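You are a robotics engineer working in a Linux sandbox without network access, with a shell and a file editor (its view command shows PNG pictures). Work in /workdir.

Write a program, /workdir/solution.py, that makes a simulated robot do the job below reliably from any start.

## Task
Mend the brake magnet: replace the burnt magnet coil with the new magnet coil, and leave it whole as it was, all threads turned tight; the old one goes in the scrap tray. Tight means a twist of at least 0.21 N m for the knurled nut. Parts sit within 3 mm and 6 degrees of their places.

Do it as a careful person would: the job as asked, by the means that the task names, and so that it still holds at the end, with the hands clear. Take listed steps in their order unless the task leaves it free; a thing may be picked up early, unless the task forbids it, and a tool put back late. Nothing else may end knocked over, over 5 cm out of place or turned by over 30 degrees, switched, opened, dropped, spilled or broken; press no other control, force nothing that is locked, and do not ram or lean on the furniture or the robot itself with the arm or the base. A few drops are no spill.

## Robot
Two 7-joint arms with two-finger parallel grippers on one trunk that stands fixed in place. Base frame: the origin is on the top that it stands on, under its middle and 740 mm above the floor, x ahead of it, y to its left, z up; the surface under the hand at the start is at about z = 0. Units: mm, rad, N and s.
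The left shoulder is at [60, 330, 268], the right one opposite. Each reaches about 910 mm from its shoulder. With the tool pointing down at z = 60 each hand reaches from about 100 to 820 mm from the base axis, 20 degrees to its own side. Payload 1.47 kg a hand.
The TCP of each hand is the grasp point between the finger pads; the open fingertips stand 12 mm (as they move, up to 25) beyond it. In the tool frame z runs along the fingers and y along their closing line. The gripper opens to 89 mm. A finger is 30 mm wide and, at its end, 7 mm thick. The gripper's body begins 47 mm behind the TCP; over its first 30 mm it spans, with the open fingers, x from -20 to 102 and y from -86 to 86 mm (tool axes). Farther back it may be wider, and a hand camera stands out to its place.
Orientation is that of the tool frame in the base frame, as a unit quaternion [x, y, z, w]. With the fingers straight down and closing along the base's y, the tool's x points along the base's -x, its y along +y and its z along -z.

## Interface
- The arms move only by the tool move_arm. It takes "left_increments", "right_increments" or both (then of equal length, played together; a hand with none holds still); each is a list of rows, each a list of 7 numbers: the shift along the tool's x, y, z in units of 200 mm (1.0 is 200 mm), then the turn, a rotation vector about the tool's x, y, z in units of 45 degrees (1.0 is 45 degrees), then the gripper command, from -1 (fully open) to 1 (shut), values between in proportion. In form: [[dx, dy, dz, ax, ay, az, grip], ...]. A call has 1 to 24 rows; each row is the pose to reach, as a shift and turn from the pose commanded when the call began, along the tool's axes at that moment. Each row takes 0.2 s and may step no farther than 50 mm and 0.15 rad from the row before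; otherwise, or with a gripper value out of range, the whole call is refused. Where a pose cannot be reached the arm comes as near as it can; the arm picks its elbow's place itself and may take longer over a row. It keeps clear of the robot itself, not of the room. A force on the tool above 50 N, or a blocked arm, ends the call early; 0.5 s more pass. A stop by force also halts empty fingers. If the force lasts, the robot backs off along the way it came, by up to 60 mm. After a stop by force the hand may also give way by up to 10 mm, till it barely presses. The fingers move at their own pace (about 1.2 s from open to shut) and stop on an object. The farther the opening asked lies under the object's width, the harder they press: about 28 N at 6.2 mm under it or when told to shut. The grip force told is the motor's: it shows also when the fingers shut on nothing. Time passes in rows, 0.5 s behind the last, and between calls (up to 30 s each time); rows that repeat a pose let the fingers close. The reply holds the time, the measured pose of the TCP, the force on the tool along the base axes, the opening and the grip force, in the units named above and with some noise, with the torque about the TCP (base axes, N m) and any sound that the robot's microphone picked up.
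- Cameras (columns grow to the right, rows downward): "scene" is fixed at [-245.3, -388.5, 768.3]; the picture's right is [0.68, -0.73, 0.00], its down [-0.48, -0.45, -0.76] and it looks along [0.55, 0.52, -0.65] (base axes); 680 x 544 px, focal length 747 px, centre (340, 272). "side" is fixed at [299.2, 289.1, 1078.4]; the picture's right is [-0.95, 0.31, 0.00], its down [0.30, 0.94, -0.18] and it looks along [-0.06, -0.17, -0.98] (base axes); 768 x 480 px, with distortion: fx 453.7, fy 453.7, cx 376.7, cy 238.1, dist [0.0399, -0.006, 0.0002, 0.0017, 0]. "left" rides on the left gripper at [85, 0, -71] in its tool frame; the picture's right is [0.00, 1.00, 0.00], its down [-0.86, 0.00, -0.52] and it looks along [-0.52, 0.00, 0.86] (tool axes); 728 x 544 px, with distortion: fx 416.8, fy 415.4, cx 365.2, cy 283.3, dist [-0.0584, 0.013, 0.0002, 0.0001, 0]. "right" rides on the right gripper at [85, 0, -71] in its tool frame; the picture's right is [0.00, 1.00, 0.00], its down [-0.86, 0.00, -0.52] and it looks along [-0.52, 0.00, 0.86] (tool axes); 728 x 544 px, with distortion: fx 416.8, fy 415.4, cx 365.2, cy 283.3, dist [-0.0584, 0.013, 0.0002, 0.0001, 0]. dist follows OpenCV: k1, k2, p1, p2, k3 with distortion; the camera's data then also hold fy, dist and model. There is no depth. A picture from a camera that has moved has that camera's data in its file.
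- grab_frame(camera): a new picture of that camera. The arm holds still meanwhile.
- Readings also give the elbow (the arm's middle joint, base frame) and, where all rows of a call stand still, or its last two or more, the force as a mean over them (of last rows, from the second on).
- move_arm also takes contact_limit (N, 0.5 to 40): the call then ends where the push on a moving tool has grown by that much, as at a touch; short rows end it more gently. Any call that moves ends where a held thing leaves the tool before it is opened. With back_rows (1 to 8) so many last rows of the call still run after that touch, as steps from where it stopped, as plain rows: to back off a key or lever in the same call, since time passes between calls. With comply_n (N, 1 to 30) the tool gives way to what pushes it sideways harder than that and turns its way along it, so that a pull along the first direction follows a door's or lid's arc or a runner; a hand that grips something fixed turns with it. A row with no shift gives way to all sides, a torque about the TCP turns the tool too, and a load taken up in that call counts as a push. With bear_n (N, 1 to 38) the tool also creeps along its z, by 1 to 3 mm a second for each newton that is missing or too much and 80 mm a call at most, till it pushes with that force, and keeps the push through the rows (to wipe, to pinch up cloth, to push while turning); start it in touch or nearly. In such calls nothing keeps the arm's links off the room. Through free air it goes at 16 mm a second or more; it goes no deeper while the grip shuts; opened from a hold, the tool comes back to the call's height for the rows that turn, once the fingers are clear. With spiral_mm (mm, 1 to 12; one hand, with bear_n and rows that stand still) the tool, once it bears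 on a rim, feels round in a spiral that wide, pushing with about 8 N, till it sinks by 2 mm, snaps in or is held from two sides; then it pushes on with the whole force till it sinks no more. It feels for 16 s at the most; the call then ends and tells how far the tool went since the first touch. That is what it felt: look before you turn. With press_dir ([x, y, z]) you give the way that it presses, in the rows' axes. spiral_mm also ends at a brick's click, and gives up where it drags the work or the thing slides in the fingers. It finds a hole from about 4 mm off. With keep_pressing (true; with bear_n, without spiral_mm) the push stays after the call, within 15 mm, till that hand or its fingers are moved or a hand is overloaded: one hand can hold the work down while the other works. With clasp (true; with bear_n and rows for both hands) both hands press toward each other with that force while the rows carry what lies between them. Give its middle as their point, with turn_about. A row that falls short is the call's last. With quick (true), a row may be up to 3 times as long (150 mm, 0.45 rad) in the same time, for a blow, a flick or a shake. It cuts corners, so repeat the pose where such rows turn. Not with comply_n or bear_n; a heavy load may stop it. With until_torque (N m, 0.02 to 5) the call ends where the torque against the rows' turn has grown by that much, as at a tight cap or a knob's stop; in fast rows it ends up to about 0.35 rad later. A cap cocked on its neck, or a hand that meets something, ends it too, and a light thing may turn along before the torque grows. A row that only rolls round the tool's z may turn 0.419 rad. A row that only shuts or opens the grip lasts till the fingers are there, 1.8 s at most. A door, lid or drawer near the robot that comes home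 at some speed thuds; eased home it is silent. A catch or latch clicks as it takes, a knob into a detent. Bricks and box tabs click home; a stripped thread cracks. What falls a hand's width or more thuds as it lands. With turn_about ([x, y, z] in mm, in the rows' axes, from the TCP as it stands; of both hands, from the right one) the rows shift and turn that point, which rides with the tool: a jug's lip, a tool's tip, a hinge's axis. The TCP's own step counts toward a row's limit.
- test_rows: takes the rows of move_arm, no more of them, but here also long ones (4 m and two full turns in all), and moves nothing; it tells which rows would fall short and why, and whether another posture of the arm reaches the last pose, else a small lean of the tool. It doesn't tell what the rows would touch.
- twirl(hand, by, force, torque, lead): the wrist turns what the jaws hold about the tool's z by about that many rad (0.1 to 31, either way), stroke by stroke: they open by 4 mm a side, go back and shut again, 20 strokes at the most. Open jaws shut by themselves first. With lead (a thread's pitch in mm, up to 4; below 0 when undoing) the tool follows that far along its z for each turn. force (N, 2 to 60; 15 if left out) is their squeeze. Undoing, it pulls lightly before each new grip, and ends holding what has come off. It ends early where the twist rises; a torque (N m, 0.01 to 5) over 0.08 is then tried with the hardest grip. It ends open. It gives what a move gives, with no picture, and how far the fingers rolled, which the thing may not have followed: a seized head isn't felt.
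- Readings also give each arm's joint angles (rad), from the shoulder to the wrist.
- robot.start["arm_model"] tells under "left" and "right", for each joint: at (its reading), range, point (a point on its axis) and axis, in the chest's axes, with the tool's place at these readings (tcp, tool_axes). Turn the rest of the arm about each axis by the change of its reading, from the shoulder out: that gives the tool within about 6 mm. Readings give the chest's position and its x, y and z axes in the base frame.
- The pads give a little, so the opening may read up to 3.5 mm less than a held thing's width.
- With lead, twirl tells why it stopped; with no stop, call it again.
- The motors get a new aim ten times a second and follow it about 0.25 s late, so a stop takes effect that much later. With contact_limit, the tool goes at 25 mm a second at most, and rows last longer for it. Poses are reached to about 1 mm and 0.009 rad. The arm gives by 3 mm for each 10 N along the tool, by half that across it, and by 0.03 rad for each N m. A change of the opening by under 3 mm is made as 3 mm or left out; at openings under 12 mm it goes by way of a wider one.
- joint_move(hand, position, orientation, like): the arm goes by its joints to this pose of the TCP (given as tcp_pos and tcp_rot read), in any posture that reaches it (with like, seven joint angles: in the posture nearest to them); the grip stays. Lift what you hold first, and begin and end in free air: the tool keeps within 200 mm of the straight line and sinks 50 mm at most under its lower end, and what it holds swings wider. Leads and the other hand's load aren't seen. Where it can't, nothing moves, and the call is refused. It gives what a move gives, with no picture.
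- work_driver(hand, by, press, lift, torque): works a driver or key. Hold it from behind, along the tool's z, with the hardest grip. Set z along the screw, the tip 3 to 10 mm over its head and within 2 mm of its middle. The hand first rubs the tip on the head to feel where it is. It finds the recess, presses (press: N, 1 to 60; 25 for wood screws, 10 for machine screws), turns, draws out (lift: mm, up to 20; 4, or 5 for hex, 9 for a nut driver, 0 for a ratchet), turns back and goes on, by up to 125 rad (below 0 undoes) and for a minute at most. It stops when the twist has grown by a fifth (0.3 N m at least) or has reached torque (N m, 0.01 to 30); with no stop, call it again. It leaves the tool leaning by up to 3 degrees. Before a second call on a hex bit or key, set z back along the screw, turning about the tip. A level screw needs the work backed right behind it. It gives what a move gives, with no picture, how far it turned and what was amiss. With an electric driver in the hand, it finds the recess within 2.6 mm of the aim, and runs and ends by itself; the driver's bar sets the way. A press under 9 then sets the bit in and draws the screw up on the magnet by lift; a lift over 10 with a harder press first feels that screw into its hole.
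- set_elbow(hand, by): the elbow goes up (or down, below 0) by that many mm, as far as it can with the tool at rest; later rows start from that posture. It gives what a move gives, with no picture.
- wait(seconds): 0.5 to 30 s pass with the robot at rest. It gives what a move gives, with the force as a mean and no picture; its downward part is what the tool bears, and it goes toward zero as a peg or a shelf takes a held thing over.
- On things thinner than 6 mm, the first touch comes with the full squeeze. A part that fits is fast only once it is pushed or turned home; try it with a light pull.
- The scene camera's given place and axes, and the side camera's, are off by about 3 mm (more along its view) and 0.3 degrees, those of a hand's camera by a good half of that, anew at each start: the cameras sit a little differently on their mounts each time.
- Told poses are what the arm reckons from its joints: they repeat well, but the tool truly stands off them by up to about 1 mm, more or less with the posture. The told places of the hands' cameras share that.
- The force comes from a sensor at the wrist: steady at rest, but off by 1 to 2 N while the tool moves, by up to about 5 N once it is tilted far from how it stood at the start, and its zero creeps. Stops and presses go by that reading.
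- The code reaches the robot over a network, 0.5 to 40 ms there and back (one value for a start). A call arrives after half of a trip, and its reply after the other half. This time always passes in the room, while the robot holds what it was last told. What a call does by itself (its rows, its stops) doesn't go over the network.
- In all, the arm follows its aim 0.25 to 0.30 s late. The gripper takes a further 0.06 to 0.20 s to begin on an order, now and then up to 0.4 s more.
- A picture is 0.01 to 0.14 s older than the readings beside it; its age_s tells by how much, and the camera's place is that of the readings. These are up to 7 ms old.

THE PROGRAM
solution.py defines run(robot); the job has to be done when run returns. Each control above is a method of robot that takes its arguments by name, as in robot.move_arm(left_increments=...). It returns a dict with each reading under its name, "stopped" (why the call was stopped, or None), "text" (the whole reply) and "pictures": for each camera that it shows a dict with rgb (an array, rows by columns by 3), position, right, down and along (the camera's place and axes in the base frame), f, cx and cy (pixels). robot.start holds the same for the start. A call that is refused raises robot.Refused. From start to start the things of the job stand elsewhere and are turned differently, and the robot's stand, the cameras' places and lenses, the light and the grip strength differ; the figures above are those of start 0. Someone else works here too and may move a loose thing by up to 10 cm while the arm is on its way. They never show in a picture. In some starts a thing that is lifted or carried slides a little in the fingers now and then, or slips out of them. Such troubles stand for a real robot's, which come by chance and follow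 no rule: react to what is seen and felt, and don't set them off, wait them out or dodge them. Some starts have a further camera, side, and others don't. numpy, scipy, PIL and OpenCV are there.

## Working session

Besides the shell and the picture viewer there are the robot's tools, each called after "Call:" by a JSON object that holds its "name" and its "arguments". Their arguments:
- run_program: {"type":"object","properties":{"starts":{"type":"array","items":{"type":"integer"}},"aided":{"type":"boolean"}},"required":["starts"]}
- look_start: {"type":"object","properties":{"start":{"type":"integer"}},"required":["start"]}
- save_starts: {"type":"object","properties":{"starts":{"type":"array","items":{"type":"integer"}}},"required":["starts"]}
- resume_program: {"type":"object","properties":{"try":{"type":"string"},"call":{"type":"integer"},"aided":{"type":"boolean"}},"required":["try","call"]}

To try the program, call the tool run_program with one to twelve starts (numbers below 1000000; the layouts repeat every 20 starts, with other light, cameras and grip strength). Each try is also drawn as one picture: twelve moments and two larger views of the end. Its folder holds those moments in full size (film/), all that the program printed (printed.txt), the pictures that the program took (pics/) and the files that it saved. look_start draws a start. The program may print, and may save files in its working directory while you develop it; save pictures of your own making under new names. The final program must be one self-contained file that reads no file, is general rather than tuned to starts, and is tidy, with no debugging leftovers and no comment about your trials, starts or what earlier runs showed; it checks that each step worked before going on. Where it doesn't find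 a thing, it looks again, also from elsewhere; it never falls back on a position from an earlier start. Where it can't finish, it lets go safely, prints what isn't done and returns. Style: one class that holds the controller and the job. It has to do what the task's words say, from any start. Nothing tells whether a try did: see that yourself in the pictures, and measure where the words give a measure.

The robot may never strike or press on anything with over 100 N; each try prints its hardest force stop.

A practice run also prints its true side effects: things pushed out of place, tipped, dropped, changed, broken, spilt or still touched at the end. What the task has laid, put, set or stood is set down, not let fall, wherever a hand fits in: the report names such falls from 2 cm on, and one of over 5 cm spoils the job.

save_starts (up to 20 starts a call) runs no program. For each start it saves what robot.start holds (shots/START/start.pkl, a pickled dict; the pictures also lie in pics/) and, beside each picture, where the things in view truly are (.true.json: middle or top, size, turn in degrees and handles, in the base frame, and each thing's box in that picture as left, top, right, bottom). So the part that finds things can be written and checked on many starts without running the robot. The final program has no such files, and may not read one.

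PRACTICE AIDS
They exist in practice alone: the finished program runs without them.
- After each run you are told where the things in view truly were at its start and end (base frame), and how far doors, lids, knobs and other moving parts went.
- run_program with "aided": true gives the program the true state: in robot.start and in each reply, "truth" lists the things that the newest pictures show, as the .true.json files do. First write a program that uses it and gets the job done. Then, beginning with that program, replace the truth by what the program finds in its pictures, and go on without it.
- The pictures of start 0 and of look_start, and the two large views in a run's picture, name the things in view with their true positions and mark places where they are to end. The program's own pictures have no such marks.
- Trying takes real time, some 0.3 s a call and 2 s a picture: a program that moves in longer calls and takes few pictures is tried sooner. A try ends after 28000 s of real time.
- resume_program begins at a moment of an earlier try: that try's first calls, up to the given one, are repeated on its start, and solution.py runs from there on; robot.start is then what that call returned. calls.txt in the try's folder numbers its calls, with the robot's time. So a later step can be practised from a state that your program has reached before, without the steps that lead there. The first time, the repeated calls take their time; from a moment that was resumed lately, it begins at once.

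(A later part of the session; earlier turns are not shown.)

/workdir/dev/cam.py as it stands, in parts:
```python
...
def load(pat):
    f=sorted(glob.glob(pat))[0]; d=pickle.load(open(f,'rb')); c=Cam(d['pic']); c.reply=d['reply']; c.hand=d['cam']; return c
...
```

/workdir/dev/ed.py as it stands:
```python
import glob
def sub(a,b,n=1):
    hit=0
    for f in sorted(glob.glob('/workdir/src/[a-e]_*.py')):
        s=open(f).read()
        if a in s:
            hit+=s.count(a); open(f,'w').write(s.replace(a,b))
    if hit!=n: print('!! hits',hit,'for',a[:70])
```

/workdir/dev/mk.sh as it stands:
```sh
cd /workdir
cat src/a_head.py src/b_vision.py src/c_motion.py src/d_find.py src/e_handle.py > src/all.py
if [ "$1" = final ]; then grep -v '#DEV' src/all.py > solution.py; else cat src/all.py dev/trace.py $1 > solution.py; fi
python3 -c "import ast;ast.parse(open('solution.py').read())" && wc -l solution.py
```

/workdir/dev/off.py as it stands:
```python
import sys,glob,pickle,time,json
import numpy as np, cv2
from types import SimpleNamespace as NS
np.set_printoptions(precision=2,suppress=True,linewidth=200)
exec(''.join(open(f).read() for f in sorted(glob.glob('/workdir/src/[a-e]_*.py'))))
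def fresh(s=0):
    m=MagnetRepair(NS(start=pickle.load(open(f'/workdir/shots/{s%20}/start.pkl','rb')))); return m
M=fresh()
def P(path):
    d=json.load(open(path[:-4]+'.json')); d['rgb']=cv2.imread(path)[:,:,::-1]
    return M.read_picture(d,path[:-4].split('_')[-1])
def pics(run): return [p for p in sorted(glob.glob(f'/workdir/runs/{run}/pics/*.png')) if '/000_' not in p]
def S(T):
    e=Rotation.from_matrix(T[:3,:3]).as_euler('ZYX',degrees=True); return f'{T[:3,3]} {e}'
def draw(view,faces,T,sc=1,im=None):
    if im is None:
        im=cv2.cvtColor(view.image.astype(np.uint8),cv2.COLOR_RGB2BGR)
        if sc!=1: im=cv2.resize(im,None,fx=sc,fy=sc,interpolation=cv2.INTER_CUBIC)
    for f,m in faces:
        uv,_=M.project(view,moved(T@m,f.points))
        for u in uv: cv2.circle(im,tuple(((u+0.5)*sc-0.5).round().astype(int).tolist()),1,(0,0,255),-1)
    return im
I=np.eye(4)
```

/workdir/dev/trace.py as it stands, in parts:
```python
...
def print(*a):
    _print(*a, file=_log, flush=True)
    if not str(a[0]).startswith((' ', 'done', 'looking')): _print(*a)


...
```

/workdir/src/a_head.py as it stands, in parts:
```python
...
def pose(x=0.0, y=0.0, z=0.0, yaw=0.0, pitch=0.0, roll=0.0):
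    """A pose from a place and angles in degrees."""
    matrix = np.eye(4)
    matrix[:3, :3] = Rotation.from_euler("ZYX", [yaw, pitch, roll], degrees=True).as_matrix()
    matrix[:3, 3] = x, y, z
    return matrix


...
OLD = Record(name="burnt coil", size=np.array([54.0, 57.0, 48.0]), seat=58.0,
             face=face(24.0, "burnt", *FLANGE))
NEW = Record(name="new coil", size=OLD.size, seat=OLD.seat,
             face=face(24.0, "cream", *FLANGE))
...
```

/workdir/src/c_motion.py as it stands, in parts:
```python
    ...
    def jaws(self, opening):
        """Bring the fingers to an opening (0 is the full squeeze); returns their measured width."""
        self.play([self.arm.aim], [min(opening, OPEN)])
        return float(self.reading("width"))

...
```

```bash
            for part in (NEW, TRAY):
                if self.where[part.name] is None:
                    self.where[part.name] = self.spot(views, part)
            if self.magnet is None:
                guesses = [guess for _, guess, _ in self.matches(views, NUT, NUT.seat)[:6]]
                self.use("right")
                any(self.gauge_magnet(guess[:2, 3]) for guess in guesses)
            missing = [part.name for part in (NUT, NEW, TRAY) if self.where[part.name] is None]
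            if not missing:
                return
        raise RuntimeError("not found: " + ", ".join(missing))

    def gauge_magnet(self, place):
        """Measure the magnet, and with it the hand camera's mounting, from several sides."""
        faces = [(part.face, pose(z=part.seat)) for part in (NUT, BAR)]
        spread = (5, 5, 0.15, 1e-3, 1e-3, 0.1)
        view = self.look_at(place, 230.0)
        nuts = self.matches([view], NUT, NUT.seat, place, 40.0) if view else []
        bars = self.matches([view], BAR, BAR.seat, nuts[0][1][:2, 3], 6.0) if nuts else []
        if not bars:
            return False
        magnet, quality = self.fit([view], faces, pose(z=-BAR.seat) @ bars[0][1], spread)
        if quality < 0.3:
            return False
        for spin in (-10, -35, 15, -60, 40):
            self.sweep = angle_of(magnet[:2, 3] - self.arm.shoulder) + spin
            stations = [pose(*magnet[:2, 3], 160, self.sweep + share * STROKE, roll=180) for share in (0.5, 0, -0.5)]
            if self.reachable(*stations, at_height(stations[-1], NUT.seat + NUT_GRIP)):
                break
        views = [view]
        for station in stations:
            self.travel(station)
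            views.append(self.picture())
        magnet, quality = self.fit(views, faces, pose(*magnet[:2, 3], 0, angle_of(magnet[:, 0])), spread, calibrate=True)
        if quality < 0.4:
            self.camera_error[self.hand] = np.zeros(6)
            return False
        self.magnet = pose(*magnet[:3, 3], angle_of(magnet[:, 0]))
        for part in (NUT, BAR, OLD):
            self.where[part.name] = self.seat_of(part)
        return True

    def seat_of(self, part):
        return self.magnet @ pose(z=part.seat)

    def holding(self, part):
        return self.load is not None and self.load.part is part

    def on_stud(self, part, rise):
        """Whether a part sits square on the magnet, at most so high over its seat."""
        if self.holding(part):
            return False
        where = inv(self.seat_of(part)) @ self.locate(part)
        square = where[2, 2] > 0.995 and (part is NUT or abs(where[0, 0]) > 0.995)
        return square and norm(where[:2, 3]) < 2.5 and -3 < where[2, 3] < rise

    def on_table(self, part):
        """Whether a part lies flat on the table."""
        return not self.holding(part) and abs(self.locate(part)[2, 3] - part.size[2] / 2) < 0.5

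E
cat > src/e_handle.py <<'E'
    # ------------------------------------------------------------------ taking and placing

    def grips(self, part, where):
        """The ways to grip a part at this pose, each with the tool's pose in the part's frame.

        A proper grip is one with which the part can be put on the magnet.
        """
        turns = range(0, 360, 30 if part is NUT else 180 if part is BAR else 90)
        sides = [(pose(yaw=turn), part is NUT or turn % 180 == 0, part.size[1 - turn % 180 // 90]) for turn in turns]
        faces = [(pose(roll=roll), False, part.size[2]) for roll in (90, -90)]
        for (jaws, square, width), lean in product(sides + faces, range(0, 360, 15)):
            grip = jaws @ pose(pitch=lean, roll=180)
            slant = tilt_of(where @ grip)
            if slant > 40:
                continue
            reach = self.finger_reach(width)
            tips = moved(where @ grip, lattice((-15, -width / 2 - 9, 0), (15, width / 2 + 9, 0), 1e3))
            deepest = (tips[:, 2].min() - where[2, 3] + underside(part, where) - 1.0) / np.cos(np.radians(slant))
            for shift, depth in product((0, 30, -30) if part is BAR else (0,), (5.5, 1.0, -3.0)):
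                if depth <= deepest:
                    proper = square and lean == 0 and shift == 0 and depth > 5
                    awkward = 4 * (not proper) + 3 * abs(jaws[2, 1]) + abs(shift) / 30 + abs(depth - 5.5) / 6
                    yield Record(part=part, grip=pose(shift) @ grip @ pose(z=depth - reach), width=width,
                                 proper=proper, cost=awkward + slant / 15)

    @staticmethod
    def backed_off(tool):
        """The pose from which the tool comes in along its own axis."""
        return tool @ pose(z=-np.clip((tool[2, 3] - HOVER) / tool[2, 2], 30, 150))

    def choose_grip(self, part, hands):
        """The handiest grip that fits in and is in reach, changing hands if need be."""
        where = self.where[part.name]
        options = list(self.grips(part, where))
        for option in options:
            option.cost += self.crowding(where @ option.grip, option.width + 14, part)
        for hand in hands:
            if norm(where[:2, 3] - self.arms[hand].shoulder) > 780:
                continue
            self.use(hand)
            options.sort(key=lambda option: option.cost + abs(self.polar(where @ option.grip)[3]) / 180)
            for option in options[:40]:
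                tool = where @ option.grip
                if np.isfinite(option.cost) and self.reachable(self.backed_off(tool), tool):
                    option.proper &= hand == "right"
                    print("   grip", hand, twist_of(option.grip), option.width, option.proper, option.cost)  #DEV
                    return option
        self.lose(part, where, "is out of both hands' reach")

    def approach(self, part, hands):
        """Bring a hand over a part, and see that it is still there; returns the grip to use."""
        for _ in range(4):
            planned = self.locate(part)
            load = self.choose_grip(part, hands)
            self.jaws(load.width + 14)
            self.travel(self.backed_off(planned @ load.grip))
            if not self.on_table(part) or self.gaps(planned[:3, 3], part) < 35:
                return load
            where = self.spot([self.picture()], part, planned[:2, 3])
            if where is None:
                self.lose(part, planned, "is not where it was")
            turn = angle_of((inv(where) @ planned)[:, 0])
            self.where[part.name] = where = where @ pose(yaw=turn if part is NUT else 180 * round(turn / 180))
            if distance(planned, where) < 8:
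                self.travel(self.backed_off(where @ load.grip))
                return load
        raise Setback(f"the {part.name} did not stay in one place")

    def pick(self, part, hands=("right", "left")):
        """Take a part from where it is and lift it clear."""
        load = self.approach(part, hands)
        where = self.where[part.name]
        tool = where @ load.grip
        met = self.slide(tool, 6.0, contact_limit=7) and self.slide(tool, 3.0, contact_limit=7)
        if not met and load.proper and distance(where, self.seat_of(part)) == 0:
            self.learn_bias(part, inv(self.tcp()) @ where)
        if met or not -9 < self.jaws(0) - load.width < 4:
            self.jaws(load.width + 14)
            self.slide(self.backed_off(tool), 20.0)
            self.lose(part, where, "was missed")
        load.proper &= abs(self.reading("width") - load.width) < 2
        load.width = float(self.reading("width"))
        load.held = inv(load.grip)
        load.held[[0, 2], 3] = moved(inv(self.tcp()), where[:3, 3])[[0, 2]]
        self.load, self.where[part.name] = load, None
        self.slide(self.backed_off(tool), 14.0)

    def see_in_hand(self, part, expected):
        """The pose in the tool frame at which the camera sees a part between the fingers, or None."""
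        view, tool = self.picture(), self.tcp()
        frame = tool @ pose(*expected[:3, 3])
        faces = [(part.face, inv(frame) @ tool @ expected)]
        starts = [pose(x, 0, z, pitch=pitch) for x, z, pitch in
                  ((0, 0, 0), (6, 0, 0), (-6, 0, 0), (0, 7, 0), (0, 0, 9), (0, 0, -9))]
        fits = [self.fit([view], faces, frame @ start, (3, 1, 2, 3e-3, 0.05, 5e-3)) for start in starts]
        where, quality = max(fits, key=lambda fit: fit[1] - distance(frame, fit[0]) / 150)
        print("   in hand", part.name, twist_of(inv(frame) @ where) * np.repeat([1, 57.3], 3), round(quality, 2))  #DEV
        return inv(tool) @ where @ faces[0][1] if quality > 0.35 else None

    def learn_bias(self, part, held):
        """Note how the camera misjudges a part that still sits in its place, between open fingers."""
        if (self.hand, part.seat) not in self.bias:
            seen = self.see_in_hand(part, held)
            if seen is not None and distance(held, seen) < 6:
                self.bias[self.hand, part.seat] = held @ inv(seen)

    def regauge(self):
        """See how the load lies in the fingers now; tells whether it could be made out."""
        load = self.load
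        if load.held[2, 2] > -0.8:
            return False
        bias = self.bias.get((self.hand, load.part.seat), np.eye(4))
        seen = self.see_in_hand(load.part, inv(bias) @ load.held)
        if seen is not None:
            load.held = bias @ seen
        print("   held", load.held[:3, 3], load.held[:3, 2])  #DEV
        return seen is not None

    def tool_for(self, where):
        """The tool pose that has the load at this pose."""
        return where @ inv(self.load.held)

    def turn_to(self, where):
        """How far the hand has to turn to have the load at this pose, in rad."""
        return norm(twist_of(inv(self.arm.aim) @ self.tool_for(where))[3:])

    def let_go(self, where):
        load, self.load = self.load, None
        self.jaws(load.width + 14)
        self.where[load.part.name] = where
        self.slide(self.backed_off(self.arm.aim), 25.0)

    def set_down(self, where):
        """Lower the load till it stands at this pose, and let go; False if it met something else."""
        part = self.load.part
        self.travel(pose(z=55) @ self.tool_for(where))
        self.regauge()
        goal = self.tool_for(where)
        self.travel(pose(z=55) @ goal)
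        if self.lower(pose(z=14) @ goal, 4.0, step=5.0, beyond=0.0) > 3 or self.lower(goal, 3.0, beyond=12.0) > 12:
            self.slide(pose(z=55) @ goal, 10.0)
            return False
        self.let_go(where)
        if abs(where[2, 2]) < 0.999:
            self.where[part.name], self.lost_near[part.name] = None, where[:2, 3]
        elif where[2, 2] < 0:
            self.where[part.name] = where @ pose(roll=180)
        return True

    def fits_at(self, where):
        """Whether the hand has the room and the reach to put its load at this pose."""
        tool = self.tool_for(where)
        return (self.crowding(pose(z=1.5) @ tool, self.load.width + 14, self.load.part) < 2
                and self.reachable(pose(z=55) @ tool, tool, self.backed_off(tool)))

    def stances(self, flat):
        """Orientations in which the load may be let go, best first.

        With flat, it is level, or as near to that as the hand can lean, so that it settles on
        its face; otherwise it rests on whichever side is lowest.
        """
        held = pose(roll=180) @ pose(*-self.load.held[:3, 3]) @ self.load.held
        axes = held[:3, 2:3].T if flat else held[:3, :3].T
        for slant, axis in product((0, 15, 30, 42, 90), sorted([*axes, *-axes], key=lambda axis: -axis[2])):
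            lean = max(0.0, np.degrees(np.arccos(min(axis[2], 1.0))) - slant)
            if lean <= 62:
                hinge = np.cross(axis, (0, 0, 1))
                yield screw(np.r_[0, 0, 0, np.radians(lean) * hinge / max(norm(hinge), 1e-9)]) @ held

    def park(self):
        """Set the load down on a free piece of the table."""
        part = self.load.part
        places = list(islice(self.parking_places(part), 8))
        for stance, (x, y) in product(list(self.stances(True)), places):
            options = [pose(x, y, underside(part, stance), yaw) @ stance for yaw in range(0, 360, 45)]
            where = next((where for where in sorted(options, key=self.turn_to) if self.fits_at(where)), None)
            if where is not None and self.set_down(where):
                return
        raise RuntimeError(f"there is no free place for the {part.name}")

    def put_aside(self, part):
        if not self.on_table(part):
            if self.load is None:
                self.pick(part)
            self.park()
            self.locate(part)

    def fetch(self, part):
        """Have a part in the right hand, gripped so that it can go on the magnet."""
        for _ in range(6):
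            if self.load is None:
                self.pick(part)
            if self.load.proper:
                return
            self.park()
        raise Setback(f"the {part.name} could not be gripped squarely")

    def bring_over_stud(self, part, yaws, height):
        """Hold a part this high over its seat, as it lies in the fingers; returns the seated pose."""
        self.fetch(part)
        seats = [self.seat_of(part) @ pose(yaw=yaw) for yaw in yaws]
        seat = min(seats, key=lambda where: abs(self.polar(self.tool_for(where))[3]))
        self.travel(at_height(self.tool_for(seat), HOVER + 5))
        if not self.regauge() or tilt_of(self.load.held) > 10 or abs(self.load.held[0, 3]) > 10:
            self.load.proper = False
            raise Setback(f"the {part.name} has shifted in the fingers")
        self.travel(pose(z=height) @ self.tool_for(seat))
        return seat

    def feel_in(self, force, width):
        """Bear on the rim that the load stands on, and feel round till it sinks."""
        down = inv(self.arm.aim)[:3, :3] @ (0, 0, -1)
        self.play([self.arm.aim] * 3, bear_n=force, spiral_mm=width, press_dir=down.round(4).tolist())

    def put_on(self, part):
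        """Lower the new coil on to the core, or the bar on to its dowels, and see that it is home."""
        if not self.on_stud(part, 2.0):
            seat = self.bring_over_stud(part, (0, 180), 62.0 if part is NEW else 36.0)
            goal = self.tool_for(seat)
            height = self.lower(goal, 6.0, step=3.0)
            for _ in range(2):
                if height > 2.5:
                    self.feel_in(10, 4)
                    height = self.lower(pose(*(self.arm.aim - goal)[:2, 3]) @ goal, 8.0, step=3.0)
            print("   left", height)  #DEV
            if height > 6.0:
                self.slide(self.backed_off(self.arm.aim), 10.0)
                raise Setback(f"the {part.name} did not go home")
            self.let_go(self.seat_of(part))
            self.check_home(part)
        self.where[part.name] = self.seat_of(part)

    def check_home(self, part):
        seat = self.seat_of(part)
        where, quality = self.measure([self.picture()], part.face, seat, (0.6, 0.6, 3, 0.05, 0.05, 0.05))
        error = twist_of(inv(seat) @ where)
        print("   home", part.name, error.round(3), quality)  #DEV
        if not quality or norm(error[:3]) > 2.8 or norm(error[3:5]) > 0.07:
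            self.lose(part, seat, "is not seated")

    def find_tray(self):
        """Look at the tray once more, as it may have been moved; returns the view."""
        place = self.locate(TRAY)[:2, 3]
        view = self.look_at(place, HOVER + 15, -35.0) if self.load else self.look_at(place, 250.0, 30.0)
        self.where[TRAY.name] = self.spot([view], TRAY, place) if view else None
        self.lost_near[TRAY.name] = place
        self.locate(TRAY)
        return view

    def place_in_tray(self):
        """A pose for the load in the tray that the hand can reach, or None."""
        tray = self.where[TRAY.name]
        stance = next(self.stances(False))
        along = max(stance[:3, :3].T, key=lambda axis: abs(axis[0]))
        spots = [at_height(tray, 4 + underside(OLD, stance)) @ pose(x, y, 0, yaw - angle_of(along)) @ stance
                 for x, y in lattice((-36, -22), (36, 22), 18) for yaw in (0, 90, 180, 270)]

        def cost(where):
            cramped = max(0.0, 215 - self.polar(self.tool_for(where))[0])
            return norm((where - tray)[:2, 3]) + 20 * self.turn_to(where) + 2 * cramped

        return next((where for where in sorted(spots, key=cost) if self.fits_at(where)), None)

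    def scrap_old_coil(self):
        """Stand the burnt coil in the tray. Where the right hand can't reach in, the left takes over."""
        for hands in ("right", "left"), ("left", "right"):
            if self.load is None:
                self.pick(OLD, hands)
            self.find_tray()
            where = self.place_in_tray()
            if where is not None:
                break
            self.park()
        if where is None or not self.set_down(where):
            raise Setback("the burnt coil did not get into the tray")
        view = self.find_tray()
        if view is None or abs(where[2, 2]) < 0.999 or not self.measure(
                [view], OLD.face, self.where[OLD.name], (3, 3, 0.01, 1e-4, 1e-4, 0.1))[1]:
            self.where[OLD.name], self.lost_near[OLD.name] = None, where[:2, 3]
        offset = (inv(self.where[TRAY.name]) @ self.locate(OLD))[:3, 3]
        print("   in tray", offset)  #DEV
        if np.any(abs(offset) > (52, 37, 21)):
            raise Setback("the burnt coil is not in the tray")

    # ------------------------------------------------------------------ the nut

    def nut_rise(self):
        """How far the nut on the stud stands over its seat, as the camera sees it from above."""
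        self.use("right")
        self.jaws(NUT.size[0] + 11)
        self.travel(self.backed_off(self.on_nut(-1, 0.0)))
        view, seat = self.picture(), self.seat_of(NUT)
        fits = [self.measure([view], NUT.face, pose(z=rise) @ seat, (0.05, 0.05, 4, 1e-3, 1e-3, 1e-3))
                for rise in (0, 5, 10)]
        where, quality = max(fits, key=lambda fit: fit[1])
        print("   rise", where[2, 3] - seat[2, 3], quality)  #DEV
        if not quality:
            self.lose(NUT, seat, "is not on the stud")
        return where[2, 3] - seat[2, 3]

    def on_nut(self, way, rise):
        """The tool pose from which a stroke begins; way is 1 to do the nut up, -1 to undo it."""
        x, y, z = self.seat_of(NUT)[:3, 3]
        return pose(x, y, z + NUT_GRIP + max(rise, 0.0), self.sweep + way * STROKE / 2, roll=180)

    def rolls(self, way, count, lead=0.0):
        """Poses that roll the tool through one stroke while it follows a thread of this lead."""
        return [self.arm.aim @ pose(z=lead * angle / 360, yaw=angle)
                for angle in np.linspace(0, way * STROKE, count + 1)[1:]]

    def straddle_nut(self, start):
        """Bring the open fingers round the nut on the stud."""
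        self.jaws(NUT.size[0] + 11)
        if norm((self.arm.aim - start)[:3, 3]) < 12:
            self.follow([start])
        else:
            self.travel(pose(z=20) @ start)
            if self.lower(start, 7.0, step=4.0, beyond=0.0) > 2:
                raise Setback("the fingers met something at the nut")

    def take_nut(self, way, rise):
        """Close the fingers on the nut on the stud, with a whole stroke ahead of them."""
        start, back = self.on_nut(way, rise), self.rolls(-way, 8)
        if distance(back[-1], start) < 0.6:
            self.play([self.arm.aim, *back, back[-1]], [NUT.size[0] + 11] * 9 + [0])
        else:
            self.straddle_nut(start)
            self.jaws(0)
        if abs(self.reading("width") - NUT.size[0]) > 3:
            self.lose(NUT, start, "was missed")

    def thread_holds(self):
        """Pull lightly at the gripped nut. If it comes, the hand stays up with it."""
        rest = self.arm.aim
        self.play([pose(z=4) @ rest] * 3)
        holds = self.reading("contact_force")[2] < -3.5 and self.tcp()[2, 3] - rest[2, 3] < 2.8
        print("   pull", self.reading("contact_force")[2], self.tcp()[2, 3] - rest[2, 3])  #DEV
        if holds:
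            self.play([rest])
        return holds

    def carry_nut(self):
        """Count the gripped nut as the hand's load, and lift it off the stud."""
        self.load = Record(part=NUT, width=NUT.size[0], held=pose(z=NUT_GRIP, roll=180), proper=True)
        self.where[NUT.name] = None
        self.slide(self.backed_off(self.arm.aim), 10.0)

    def unscrew_nut(self):
        if self.on_stud(NUT, 11.0):
            rise = self.nut_rise()
            if rise < 2.0:
                rise = 0.0
                self.straddle_nut(self.on_nut(1, rise))
                self.learn_bias(NUT, pose(*moved(inv(self.tcp()), self.seat_of(NUT)[:3, 3]), roll=180))
            for _ in range(26):
                self.take_nut(-1, rise)
                self.play(self.rolls(-1, 8, PITCH))
                rise = min(rise + PITCH * STROKE / 360, 10.0)
                if rise > 5.0 and not self.thread_holds():
                    break
            else:
                raise Setback("the nut did not come off")
            self.carry_nut()
        self.put_aside(NUT)

    def set_nut_on_stud(self):
        """Lower the nut over the stud's end, down to the start of the thread, and let go."""
        start = self.on_nut(1, 0.0)
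        seat = self.bring_over_stud(NUT, [angle_of((inv(self.magnet) @ start)[:, 0])], 22.0)
        goal = self.tool_for(seat)
        rise = self.lower(pose(z=7) @ goal, 3.0, beyond=3.0) + 7
        for _ in range(2):
            if rise > 9.8:
                self.feel_in(6, 4)
                rise = self.tcp()[2, 3] - goal[2, 3]
        print("   entered", rise)  #DEV
        if rise > 9.8:
            self.slide(self.backed_off(self.arm.aim), 10.0)
            raise Setback("the nut did not go on to the stud")
        self.let_go(pose(z=rise) @ self.seat_of(NUT))

    def catch_thread(self, rise):
        """Turn the nut on the stud, bearing lightly, till a pull shows that the thread has it."""
        for _ in range(4):
            self.take_nut(1, rise)
            self.play(self.rolls(1, 16), bear_n=4)
            self.play([self.tcp()])
            if self.thread_holds():
                return
            self.lower(pose(z=-6) @ self.arm.aim, 3.0, beyond=0.0)
        self.play([pose(z=4) @ self.arm.aim])
        self.carry_nut()
        raise Setback("the thread did not take the nut")

    def screw_nut_on(self):
        if not self.on_stud(NUT, 11.0):
            self.set_nut_on_stud()
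        rise = self.nut_rise()
        if rise > 5.0:
            self.catch_thread(rise)
            rise -= PITCH / 2
        for _ in range(int(max(rise, 0) / (PITCH * STROKE / 360)) + 5):
            self.take_nut(1, rise)
            if self.play(self.rolls(1, 8, PITCH), until_torque=0.15) and rise < 2.0:
                break
            rise -= PITCH * STROKE / 360
        twist = self.tighten()
        self.jaws(NUT.size[0] + 11)
        self.slide(self.backed_off(self.arm.aim), 20.0)
        self.where[NUT.name] = self.seat_of(NUT)
        if twist < TIGHT:
            raise Setback(f"the nut took a twist of only {twist:.2f} N m")
        self.check_home(NUT)
        print(f"the nut took a twist of {twist:.2f} N m")

    def tighten(self):
        """Turn the seated nut on with the full grip; returns the greatest steady twist it took."""
        twist = 0.0
        for _ in range(3):
            self.jaws(NUT.size[0] + 11)
            idle = self.reading("wrist_torque")[2]
            self.take_nut(1, 0.0)
            self.play(self.rolls(1, 24)[:17], until_torque=0.45)
            for _ in range(10):
                twist = max(twist, self.reading("wrist_torque")[2] - idle)
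                if twist > 1.3 * TIGHT:
                    return twist
                self.play([self.arm.aim @ pose(yaw=4)])
        return twist

    # ------------------------------------------------------------------ the job

    def attempt(self, step):
        """Do a step, taking it up again after each setback."""
        for again in range(10):
            try:
                if again:
                    self.stand_clear()
                return step()
            except Setback as setback:
                print(f"trying again: {setback}")
        raise RuntimeError("it went wrong too often")

    def stand_clear(self):
        if self.load is None:
            self.jaws(self.reading("width") + 14)
        self.rise_to(HOVER)

    def run(self):
        steps = [("find the magnet, the new coil and the tray", self.find_everything),
                 ("take the nut off", self.unscrew_nut),
                 ("take the keeper bar off", lambda: self.put_aside(BAR)),
                 ("put the burnt coil in the scrap tray", self.scrap_old_coil),
                 ("put the new coil on the core", lambda: self.put_on(NEW)),
                 ("put the keeper bar back", lambda: self.put_on(BAR)),
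                 ("screw the nut on tight", self.screw_nut_on)]
        try:
            while steps:
                self.attempt(steps[0][1])
                print(f"done: {steps.pop(0)[0]}")
        except (RuntimeError, self.robot.Refused) as trouble:
            print(f"stopped: {trouble}\nnot done: " + "; ".join(name for name, _ in steps))
        try:
            if self.load:
                self.park()
            self.stand_clear()
            self.rise_to(300.0)
        except (RuntimeError, Setback, self.robot.Refused) as trouble:
            print(f"could not draw the hand back: {trouble}")


def run(robot):
    MagnetRepair(robot).run()
E
python3 - <<'E'
exec(open('/workdir/dev/ed.py').read())
sub('''from types import''','''from itertools import islice, product
from types import''')
sub('''def moved(matrix''','''def distance(first, second):
    """How far two poses are apart, a degree counting as about a millimetre."""
    return norm(twist_of(inv(first) @ second) * np.repeat([1, 60], 3))


def tilt_of(matrix):
    """The degrees by which a pose's z is off pointing down."""
    return np.degrees(np.arccos(np.clip(-matrix[2, 2], -1, 1)))


def underside(part, where):
    """How far a part reaches below its middle at this pose."""
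    up = abs(where[2, :3])
    return (up @ part.size if part is not NUT else norm(up[:2]) * part.size[0] + up[2] * part.size[2]) / 2


def moved(matrix''')
sub('''WORK_AREA =''','''SURVEY = ((250, 0, 190), (240, 190, 212), (270, 200, 90), (350, 190, 10), (260, 130, -40),
          (380, -80, 0), (270, -110, 90))       # x, y and yaw of the right hand's viewpoints
WORK_AREA =''')
sub("distance(where, self.seat_of(part)) == 0","distance(where, self.seat_of(part)) < 1e-6")
E
cat > dev/trace.py <<'E'


_log = open('trace.txt', 'w'); _print = print
def print(*a):
    _print(*a, file=_log, flush=True)
    if not str(a[0]).startswith((' ', 'done', 'looking')): _print(*a)


class _Trace:
    def __init__(s, r):
        s.r = r; s.start = r.start; s.Refused = r.Refused; s.n = 0; s.m = None
        np.set_printoptions(precision=2, suppress=True, linewidth=250)
    def __getattr__(s, name):
        import sys
        def f(**k):
            fr = sys._getframe(1); st = []
            while fr and len(st) < 4:
                if fr.f_code.co_name[0] != '<' and fr.f_code.co_name not in ('play', 'attempt', 'run', 'follow'): st.append(fr.f_code.co_name)
                if fr.f_code.co_name == 'attempt': break
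                fr = fr.f_back
            st = '<'.join(st); s.n += 1
            try: r = getattr(s.r, name)(**k)
            except s.Refused as e:
                print(f"  .{s.n} REFUSED {name} {st} {e}"); raise
            h = k.get('hand') or ('left' if 'left_increments' in k else 'right')
            if name in ('move_arm', 'joint_move'):
                R = Rotation.from_quat(r[h + '_tcp_rot']).as_matrix()
                extra = [l for l in r['text'].split('\n') if not l.startswith(('time_s', 'left_', 'right_', 'chest', 'left joints allow', 'right joints allow', 'stops so far', 'truth'))]
                print(f"  .{s.n} {r['time_s']:.0f}s {h[0]} {st} n{len(k.get(h + '_increments', ''))} p={r[h + '_tcp_pos']} yaw={angle_of(R[:, 1]) + 90:.1f} t={tilt_of(R):.0f} F={r[h + '_contact_force']} Tz={r[h + '_wrist_torque'][2]} w={r[h + '_width']} q3={r[h + '_joint angles'][2]:.1f}", *[e[:170] for e in extra])
            elif name == 'test_rows':
                if 'short' in r['text']: print(f"  .{s.n} test {st} {r['text'][r['text'].find('('):][:120]}")
            else:
                print(f"  .{s.n} pic {k['camera']} {st}")
                for t in r.get('truth') or []:
                    m = s.m
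                    if 'centre' in t and m.load and t['name'] == m.load.part.name.replace('new', 'magnet').replace('burnt', 'burnt magnet'):
                        print('   TRUE held', moved(inv(m.tcp()), np.array(t['centre'])), t['tilt'])
                    elif 'centre' in t and 'look_round' in st and m.where.get(t['name'].replace('burnt magnet', 'burnt').replace('magnet', 'new'), 0) is None:
                        print('   TRUE', {a: b for a, b in t.items() if a not in ('box', 'size')})
            return r
        return f


def _make(robot, cls=MagnetRepair):
    t = _Trace(robot); t.m = cls(t); return t.m


def run(robot):
    import time
    t = time.time(); m = _make(robot)
    try: m.run()
    finally:
        print(' magnet', None if m.magnet is None else twist_of(m.magnet), 'cam', m.camera_error['right'] * np.repeat([1, 57.3], 3), 'real', time.time() - t)
E
sed -i 's/printed.txt/trace.txt/' dev/lg.sh; sh dev/mk.sh; python3 -m pyflakes src/all.py 2>&1 | head; cat > dev/t_grip.py <<'E'
exec(open('/workdir/dev/off.py').read())
for part in (NUT,BAR,NEW):
  for where in (pose(300,0,part.size[2]/2,20),pose(300,0,part.size[1]/2,20,0,90)):
    t=time.time(); g=list(M.grips(part,where)); c=[M.crowding(where@o.grip,o.width+14,part) for o in g]
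    o=min(g,key=lambda o:o.cost); print(part.name,len(g),np.isfinite(c).sum(),sum(o.proper for o in g),S(where@o.grip),o.width,o.cost,time.time()-t)
    o.held=inv(o.grip); M.load=o
    print('   ',[(round(tilt_of(M.tool_for(s))),round(tilt_of(s)),bool(np.isfinite(M.crowding(pose(z=1.5)@M.tool_for(pose(300,0,underside(part,s))@s),o.width+14,part)))) for s in M.stances(True)])
E
python3 dev/t_grip.py
```

```text
1287 solution.py
python3.13: No module named pyflakes
knurled nut 108 108 12 [300.   -0.   26.5] [-130.    0. -180.] 29.0 0.0 0.2608356475830078
    [(0, 180, True), (0, 180, True), (0, 180, True), (0, 180, True), (0, 180, True)]
knurled nut 76 76 0 [300.  -0.  34.] [110.   0. 180.] 29.0 4.0000000569182435 0.18190836906433105
    [(60, 150, False), (60, 30, False), (48, 138, False), (48, 42, True), (0, 90, True), (0, 90, True)]
keeper bar 54 54 2 [300.     0.    27.06] [ 20.   0. 180.] 34.0 5.691824308343959e-08 0.12172245979309082
    [(0, 180, True), (0, 180, True), (0, 180, True), (0, 180, True), (0, 180, True)]
keeper bar 90 90 0 [300.    0.   36.5] [-160.    0. -180.] 16.0 7.0000000569182435 0.19951319694519043
    [(60, 30, False), (60, 150, False), (48, 42, False), (48, 138, False), (0, 90, True), (0, 90, True)]
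new coil 60 60 2 [300.    0.   40.5] [ 20.   0. 180.] 57.0 5.691824308343959e-08 0.13523411750793457
    [(0, 180, True), (0, 180, True), (0, 180, True), (0, 180, True), (0, 180, True)]
new coil 60 60 0 [300.    -0.    45.33] [110.   0. 180.] 54.0 4.0000000569182435 0.1362912654876709
    [(60, 150, False), (60, 30, True), (48, 138, True), (48, 42, True), (0, 90, True), (0, 90, True)]
```

```bash
cd /workdir && python3 - <<'E'
exec(open('/workdir/dev/ed.py').read())
sub('''        for slant, axis in product((0, 15, 30, 42, 90), sorted''','''        slants = 0, 15, 30, 40 if self.load.part in (OLD, NEW) else 54, 90
        for slant, axis in product(slants, sorted''')
sub('''awkward = 4 * (not proper) + 3 * abs(jaws[2, 1]) + abs(shift) / 30 + abs(depth - 5.5) / 6''','''awkward = 4 * (not proper) + abs(shift) / 30 + (4 + depth / 4 if jaws[2, 1] else 1 - depth / 5.5)''')
sub('''sides = [(pose(yaw=turn), part is''','''sides = [(pose(yaw=turn), part is''')
E
python3 - <<'E'
import numpy as np
from types import SimpleNamespace as R
a=R(name='a',size=np.ones(3)); b=R(name='b',size=np.ones(3))
print(a in (b,a), b in (a,))
E
python3 dev/t_grip.py | sed -n '3,4p;7,8p'; sh dev/mk.sh
```

```text
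True False
knurled nut 76 76 0 [300.  -0.  34.] [110.   0. 180.] 29.0 4.0000000569182435 0.18666815757751465
    [(60, 150, False), (60, 30, False), (36, 126, True), (36, 54, True), (0, 90, True), (0, 90, True)]
keeper bar 90 90 0 [300.   0.  45.] [-160.    0. -180.] 16.0 7.2500000569182435 0.20743942260742188
    [(60, 30, False), (60, 150, False), (36, 54, True), (36, 126, True), (0, 90, True), (0, 90, True)]
1288 solution.py
```

Call:
{"name": "run_program", "arguments": {"starts": [0,2,4,5,6,8,11,12], "aided": true}}

```text
start 0: the program ran to its end; ended at 1026 s after 539 calls; force stops 0; side effects: none; picture: runs/017_start0/film.png
truly, at the start (base frame, mm): magnet coil middle [334.0, 75.0, 24.0], turned 144.0 degrees; keeper bar middle [245.0, 100.0, 94.0], turned -90.0 degrees; knurled nut middle [245.0, 100.0, 109.0], turned -90.0 degrees; burnt magnet coil middle [245.0, 100.0, 58.0], turned -90.0 degrees; scrap tray top [250.0, -150.0, 4.0], turned -90.0 degrees; leaflet middle [621.0, 258.0, 133.0], turned -90.0 degrees; scrap tray middle [250.0, -150.0, 15.0], turned -90.0 degrees; brake motor middle [598.0, -270.0, 82.0], turned -82.0 degrees
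truly, at the end (base frame, mm): magnet coil middle [334.0, 75.0, 24.0], turned 144.0 degrees; keeper bar middle [441.0, -30.0, 8.0], turned -90.0 degrees; knurled nut middle [369.0, 192.0, 7.0], turned 56.0 degrees; burnt magnet coil middle [419.0, -190.0, 24.0], turned -45.0 degrees; scrap tray top [250.0, -150.0, 4.0], turned -90.0 degrees; brake motor middle [598.0, -270.0, 82.0], turned -82.0 degrees; scrap tray middle [250.0, -150.0, 15.0], turned -90.0 degrees; end shield middle [325.0, -380.0, 12.0], turned 4.0 degrees
trying again: the burnt coil slipped out of the fingers
trying again: the burnt coil was missed
trying again: the burnt coil did not get into the tray
trying again: the burnt coil did not get into the tray
trying again: the burnt coil did not get into the tray
trying again: the burnt coil slipped out of the fingers
trying again: the burnt coil did not get into the tray
trying again: the burnt coil slipped out of the fingers
trying again: the burnt coil slipped out of the fingers
trying again: the burnt coil did not get into the tray
stopped: it went wrong too often
not done: put the burnt coil in the scrap tray; put the new coil on the core; put the keeper bar back; screw the nut on tight

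start 2: the program ran to its end; ended at 1420 s after 818 calls; force stops 0; side effects: none; picture: runs/017_start2/film.png
truly, at the start (base frame, mm): magnet coil middle [184.0, 199.0, 24.0], turned 171.0 degrees; keeper bar middle [195.0, 50.0, 94.0], turned -90.0 degrees; knurled nut middle [195.0, 50.0, 109.0], turned -90.0 degrees; burnt magnet coil middle [195.0, 50.0, 58.0], turned -90.0 degrees; scrap tray top [200.0, -200.0, 4.0], turned -90.0 degrees; leaflet middle [452.0, 187.0, 133.0], turned -89.0 degrees; scrap tray middle [200.0, -200.0, 15.0], turned -90.0 degrees; brake motor middle [549.0, -320.0, 82.0], turned -82.0 degrees
truly, at the end (base frame, mm): magnet coil middle [184.0, 199.0, 24.0], turned 171.0 degrees; keeper bar middle [392.0, -139.0, 8.0], turned -90.0 degrees; knurled nut middle [299.0, 93.0, 7.0], turned 51.0 degrees; burnt magnet coil middle [359.0, -311.0, 24.0], turned -135.0 degrees; scrap tray top [200.0, -200.0, 4.0], turned -90.0 degrees; brake motor middle [549.0, -320.0, 82.0], turned -82.0 degrees; end shield middle [275.0, -430.0, 12.0], turned 4.0 degrees; scrap tray middle [200.0, -200.0, 15.0], turned -90.0 degrees
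trying again: the burnt coil did not get into the tray
trying again: the burnt coil did not get into the tray
trying again: the burnt coil did not get into the tray
trying again: the burnt coil slipped out of the fingers
trying again: the burnt coil slipped out of the fingers
trying again: the burnt coil did not get into the tray
trying again: the burnt coil slipped out of the fingers
trying again: the burnt coil slipped out of the fingers
  return _methods._mean(a, axis=axis, dtype=dtype,
  ret = ret.dtype.type(ret / rcount)
trying again: the burnt coil slipped out of the fingers
trying again: the burnt coil did not get into the tray
stopped: it went wrong too often
not done: put the burnt coil in the scrap tray; put the new coil on the core; put the keeper bar back; screw the nut on tight

start 4: the program ran to its end; ended at 802 s after 540 calls; force stops 0; side effects: none; picture: runs/017_start4/film.png
truly, at the start (base frame, mm): magnet coil middle [126.0, 145.0, 24.0], turned 163.0 degrees; keeper bar middle [245.0, -100.0, 94.0], turned -90.0 degrees; knurled nut middle [245.0, -100.0, 109.0], turned -90.0 degrees; burnt magnet coil middle [245.0, -100.0, 58.0], turned -90.0 degrees; scrap tray top [250.0, -350.0, 4.0], turned -90.0 degrees; brake motor middle [599.0, -470.0, 82.0], turned -82.0 degrees; end shield middle [325.0, -580.0, 12.0], turned 4.0 degrees; leaflet middle [543.0, -67.0, 133.0], turned -83.0 degrees; scrap tray middle [250.0, -350.0, 15.0], turned -90.0 degrees
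truly, at the end (base frame, mm): magnet coil middle [126.0, 145.0, 24.0], turned 163.0 degrees; keeper bar middle [271.0, 101.0, 8.0], turned -90.0 degrees; knurled nut middle [370.0, -99.0, 7.0], turned 73.0 degrees; burnt magnet coil middle [180.0, -529.0, 24.0], turned 90.0 degrees; scrap tray top [250.0, -350.0, 4.0], turned -90.0 degrees; end shield middle [325.0, -580.0, 12.0], turned 4.0 degrees; scrap tray middle [250.0, -350.0, 15.0], turned -90.0 degrees
trying again: the burnt coil did not get into the tray
trying again: the burnt coil did not get into the tray
trying again: the burnt coil did not get into the tray
trying again: the burnt coil did not get into the tray
trying again: the burnt coil did not get into the tray
trying again: the burnt coil did not get into the tray
trying again: the burnt coil did not get into the tray
trying again: the burnt coil did not get into the tray
trying again: the burnt coil did not get into the tray
trying again: the burnt coil did not get into the tray
stopped: it went wrong too often
not done: put the burnt coil in the scrap tray; put the new coil on the core; put the keeper bar back; screw the nut on tight

start 5: the program ran to its end; ended at 1104 s after 593 calls; force stops 0; side effects: none; picture: runs/017_start5/film.png
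truly, at the start (base frame, mm): magnet coil middle [198.0, 236.0, 24.0], turned -90.0 degrees; keeper bar middle [145.0, 100.0, 94.0], turned -90.0 degrees; knurled nut middle [145.0, 100.0, 109.0], turned -90.0 degrees; burnt magnet coil middle [145.0, 100.0, 58.0], turned -90.0 degrees; scrap tray top [150.0, -150.0, 4.0], turned -90.0 degrees; leaflet middle [528.0, 92.0, 133.0], turned -91.0 degrees; brake motor middle [498.0, -270.0, 82.0], turned -82.0 degrees
truly, at the end (base frame, mm): magnet coil middle [198.0, 236.0, 24.0], turned -90.0 degrees; keeper bar middle [319.0, -29.0, 8.0], turned -90.0 degrees; knurled nut middle [269.0, 101.0, 7.0], turned 42.0 degrees; burnt magnet coil middle [313.0, -192.0, 24.0], turned -45.0 degrees; scrap tray top [150.0, -150.0, 4.0], turned -90.0 degrees; brake motor middle [498.0, -270.0, 82.0], turned -82.0 degrees; scrap tray middle [150.0, -150.0, 15.0], turned -90.0 degrees; end shield middle [225.0, -380.0, 12.0], turned 4.0 degrees; leaflet middle [528.0, 92.0, 133.0], turned -91.0 degrees
trying again: the burnt coil did not get into the tray
trying again: the burnt coil did not get into the tray
trying again: the burnt coil did not get into the tray
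trying again: the burnt coil did not get into the tray
trying again: the burnt coil was missed
trying again: the burnt coil did not get into the tray
trying again: the burnt coil did not get into the tray
trying again: the burnt coil did not get into the tray
trying again: the burnt coil did not get into the tray
trying again: the burnt coil did not get into the tray
stopped: it went wrong too often
not done: put the burnt coil in the scrap tray; put the new coil on the core; put the keeper bar back; screw the nut on tight

start 6: the program ran to its end; ended at 1050 s after 555 calls; force stops 0; side effects: none; picture: runs/017_start6/film.png
truly, at the start (base frame, mm): magnet coil middle [189.0, 278.0, 24.0], turned -72.0 degrees; keeper bar middle [245.0, 100.0, 94.0], turned -90.0 degrees; knurled nut middle [245.0, 100.0, 109.0], turned -90.0 degrees; burnt magnet coil middle [245.0, 100.0, 58.0], turned -90.0 degrees; scrap tray top [250.0, -150.0, 4.0], turned -90.0 degrees; scrap tray middle [250.0, -150.0, 15.0], turned -90.0 degrees; leaflet middle [548.0, 178.0, 133.0], turned -94.0 degrees; brake motor middle [598.0, -270.0, 82.0], turned -82.0 degrees; end shield middle [325.0, -380.0, 12.0], turned 4.0 degrees
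truly, at the end (base frame, mm): magnet coil middle [189.0, 278.0, 24.0], turned -72.0 degrees; keeper bar middle [379.0, 169.0, 8.0], turned 0.0 degrees; knurled nut middle [369.0, 61.0, 7.0], turned 14.0 degrees; burnt magnet coil middle [418.0, -132.0, 24.0], turned -135.0 degrees; brake motor middle [598.0, -270.0, 82.0], turned -82.0 degrees; scrap tray middle [250.0, -150.0, 15.0], turned -90.0 degrees; leaflet middle [548.0, 178.0, 133.0], turned -94.0 degrees; end shield middle [325.0, -380.0, 12.0], turned 4.0 degrees
trying again: the burnt coil did not get into the tray
trying again: the burnt coil did not get into the tray
trying again: the burnt coil did not get into the tray
trying again: the burnt coil did not get into the tray
trying again: the burnt coil did not get into the tray
trying again: the burnt coil did not get into the tray
trying again: the burnt coil did not get into the tray
trying again: the burnt coil did not get into the tray
trying again: the burnt coil did not get into the tray
trying again: the burnt coil did not get into the tray
stopped: it went wrong too often
not done: put the burnt coil in the scrap tray; put the new coil on the core; put the keeper bar back; screw the nut on tight

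start 8: the program ran to its end; ended at 1122 s after 683 calls; force stops 0; side effects: none; picture: runs/017_start8/film.png
truly, at the start (base frame, mm): magnet coil middle [246.0, 46.0, 24.0], turned -81.0 degrees; keeper bar middle [145.0, 50.0, 94.0], turned -90.0 degrees; knurled nut middle [145.0, 50.0, 109.0], turned -90.0 degrees; burnt magnet coil middle [145.0, 50.0, 58.0], turned -90.0 degrees; scrap tray top [150.0, -200.0, 4.0], turned -90.0 degrees; brake motor middle [499.0, -320.0, 82.0], turned -82.0 degrees; leaflet middle [464.0, 219.0, 133.0], turned -85.0 degrees; hook-up chart middle [796.0, -190.0, 183.0], turned 90.0 degrees
truly, at the end (base frame, mm): magnet coil middle [246.0, 46.0, 24.0], turned -81.0 degrees; keeper bar middle [328.0, -90.0, 8.0], turned -89.0 degrees; knurled nut middle [260.0, 171.0, 7.0], turned 45.0 degrees; burnt magnet coil middle [335.0, -243.0, 24.0], turned -140.0 degrees; scrap tray top [150.0, -200.0, 4.0], turned -90.0 degrees; brake motor middle [499.0, -320.0, 82.0], turned -82.0 degrees; scrap tray middle [150.0, -200.0, 15.0], turned -90.0 degrees; end shield middle [225.0, -430.0, 12.0], turned 4.0 degrees
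trying again: the keeper bar slipped out of the fingers
trying again: the burnt coil slipped out of the fingers
trying again: the burnt coil did not get into the tray
trying again: the burnt coil did not get into the tray
trying again: the burnt coil did not get into the tray
trying again: the burnt coil was missed
trying again: the burnt coil slipped out of the fingers
trying again: the burnt coil slipped out of the fingers
trying again: the burnt coil did not get into the tray
trying again: the burnt coil did not get into the tray
trying again: the burnt coil slipped out of the fingers
stopped: it went wrong too often
not done: put the burnt coil in the scrap tray; put the new coil on the core; put the keeper bar back; screw the nut on tight

start 11: the program ran to its end; ended at 1026 s after 644 calls; force stops 0; side effects: none; picture: runs/017_start11/film.png
truly, at the start (base frame, mm): magnet coil middle [137.0, 220.0, 24.0], turned -67.0 degrees; keeper bar middle [145.0, 50.0, 94.0], turned -90.0 degrees; knurled nut middle [145.0, 50.0, 109.0], turned -90.0 degrees; burnt magnet coil middle [145.0, 50.0, 58.0], turned -90.0 degrees; scrap tray top [150.0, -200.0, 4.0], turned -90.0 degrees; brake motor middle [499.0, -320.0, 82.0], turned -82.0 degrees; leaflet middle [399.0, 69.0, 133.0], turned -111.0 degrees; hook-up chart middle [796.0, -190.0, 183.0], turned 90.0 degrees
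truly, at the end (base frame, mm): magnet coil middle [137.0, 220.0, 24.0], turned -67.0 degrees; keeper bar middle [270.0, 211.0, 8.0], turned -90.0 degrees; knurled nut middle [249.0, 102.0, 7.0], turned 43.0 degrees; burnt magnet coil middle [323.0, -225.0, 24.0], turned -133.0 degrees; scrap tray top [150.0, -200.0, 4.0], turned -90.0 degrees; brake motor middle [499.0, -320.0, 82.0], turned -82.0 degrees; scrap tray middle [150.0, -200.0, 15.0], turned -90.0 degrees; end shield middle [225.0, -430.0, 12.0], turned 4.0 degrees; leaflet middle [386.0, 81.0, 133.0], turned -107.0 degrees
trying again: the burnt coil did not get into the tray
trying again: the burnt coil did not get into the tray
trying again: the burnt coil did not get into the tray
trying again: the burnt coil did not get into the tray
trying again: the burnt coil did not get into the tray
trying again: the burnt coil did not get into the tray
trying again: the burnt coil is not where it was
trying again: the burnt coil is not where it was
trying again: the burnt coil did not get into the tray
trying again: the burnt coil did not get into the tray
stopped: it went wrong too often
not done: put the burnt coil in the scrap tray; put the new coil on the core; put the keeper bar back; screw the nut on tight

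start 12: the program crashed; ended at 639 s after 337 calls; force stops 0; side effects: none; picture: runs/017_start12/film.png
truly, at the start (base frame, mm): magnet coil middle [266.0, 342.0, 24.0], turned 102.0 degrees; keeper bar middle [195.0, 150.0, 94.0], turned -90.0 degrees; knurled nut middle [195.0, 150.0, 109.0], turned -90.0 degrees; burnt magnet coil middle [195.0, 150.0, 58.0], turned -90.0 degrees; scrap tray top [200.0, -100.0, 4.0], turned -90.0 degrees; scrap tray middle [200.0, -100.0, 15.0], turned -90.0 degrees; leaflet middle [533.0, 319.0, 133.0], turned -87.0 degrees
truly, at the end (base frame, mm): magnet coil middle [266.0, 342.0, 24.0], turned 102.0 degrees; keeper bar middle [379.0, 21.0, 8.0], turned -90.0 degrees; knurled nut middle [318.0, 152.0, 7.0], turned 48.0 degrees; burnt magnet coil middle [410.0, -218.0, 24.0], turned 47.0 degrees; scrap tray top [200.0, -100.0, 4.0], turned -90.0 degrees; scrap tray middle [200.0, -100.0, 15.0], turned -90.0 degrees; brake motor middle [548.0, -220.0, 82.0], turned -82.0 degrees; end shield middle [275.0, -330.0, 12.0], turned 4.0 degrees; leaflet middle [533.0, 319.0, 133.0], turned -87.0 degrees
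trying again: the burnt coil did not get into the tray
trying again: the burnt coil slipped out of the fingers
trying again: the burnt coil did not get into the tray
trying again: the burnt coil slipped out of the fingers
trying again: the burnt coil was missed
Traceback (most recent call last):
  File "solution.py", line 1286, in run
    try: m.run()
         ~~~~~^^
  File "solution.py", line 1221, in run
    self.attempt(steps[0][1])
    ~~~~~~~~~~~~^^^^^^^^^^^^^
  File "solution.py", line 1201, in attempt
    return step()
  File "solution.py", line 1030, in scrap_old_coil
    self.pick(OLD, hands)
    ~~~~~~~~~^^^^^^^^^^^^
  File "solution.py", line 832, in pick
    load = self.approach(part, hands)
  File "solution.py", line 814, in approach
    planned = self.locate(part)
  File "solution.py", line 691, in locate
    self.where[part.name] = next((where for where in self.search(part) if where is not None), None)
                            ~~~~^^^^^^^^^^^^^^^^^^^^^^^^^^^^^^^^^^^^^^^^^^^^^^^^^^^^^^^^^^^^^^^^^^^
  File "solution.py", line 691, in <genexpr>
    self.where[part.name] = next((where for where in self.search(part) if where is not None), None)
                                                     ~~~~~~~~~~~^^^^^^
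  File "solution.py", line 682, in search
    yield self.make_out(self.look_round(near), part, near)
          ~~~~~~~~~~~~~^^^^^^^^^^^^^^^^^^^^^^^^^^^^^^^^^^^
  File "solution.py", line 654, in make_out
    for place in self.likely_places(views, part, near):
                 ~~~~~~~~~~~~~~~~~~^^^^^^^^^^^^^^^^^^^
  File "solution.py", line 633, in likely_places
    cells = lattice((*near - 150, 4), (*near + 150, 160), 6).reshape(51, 51, 27, 3)
ValueError: cannot reshape array of size 214812 into shape (51,51,27,3)
```

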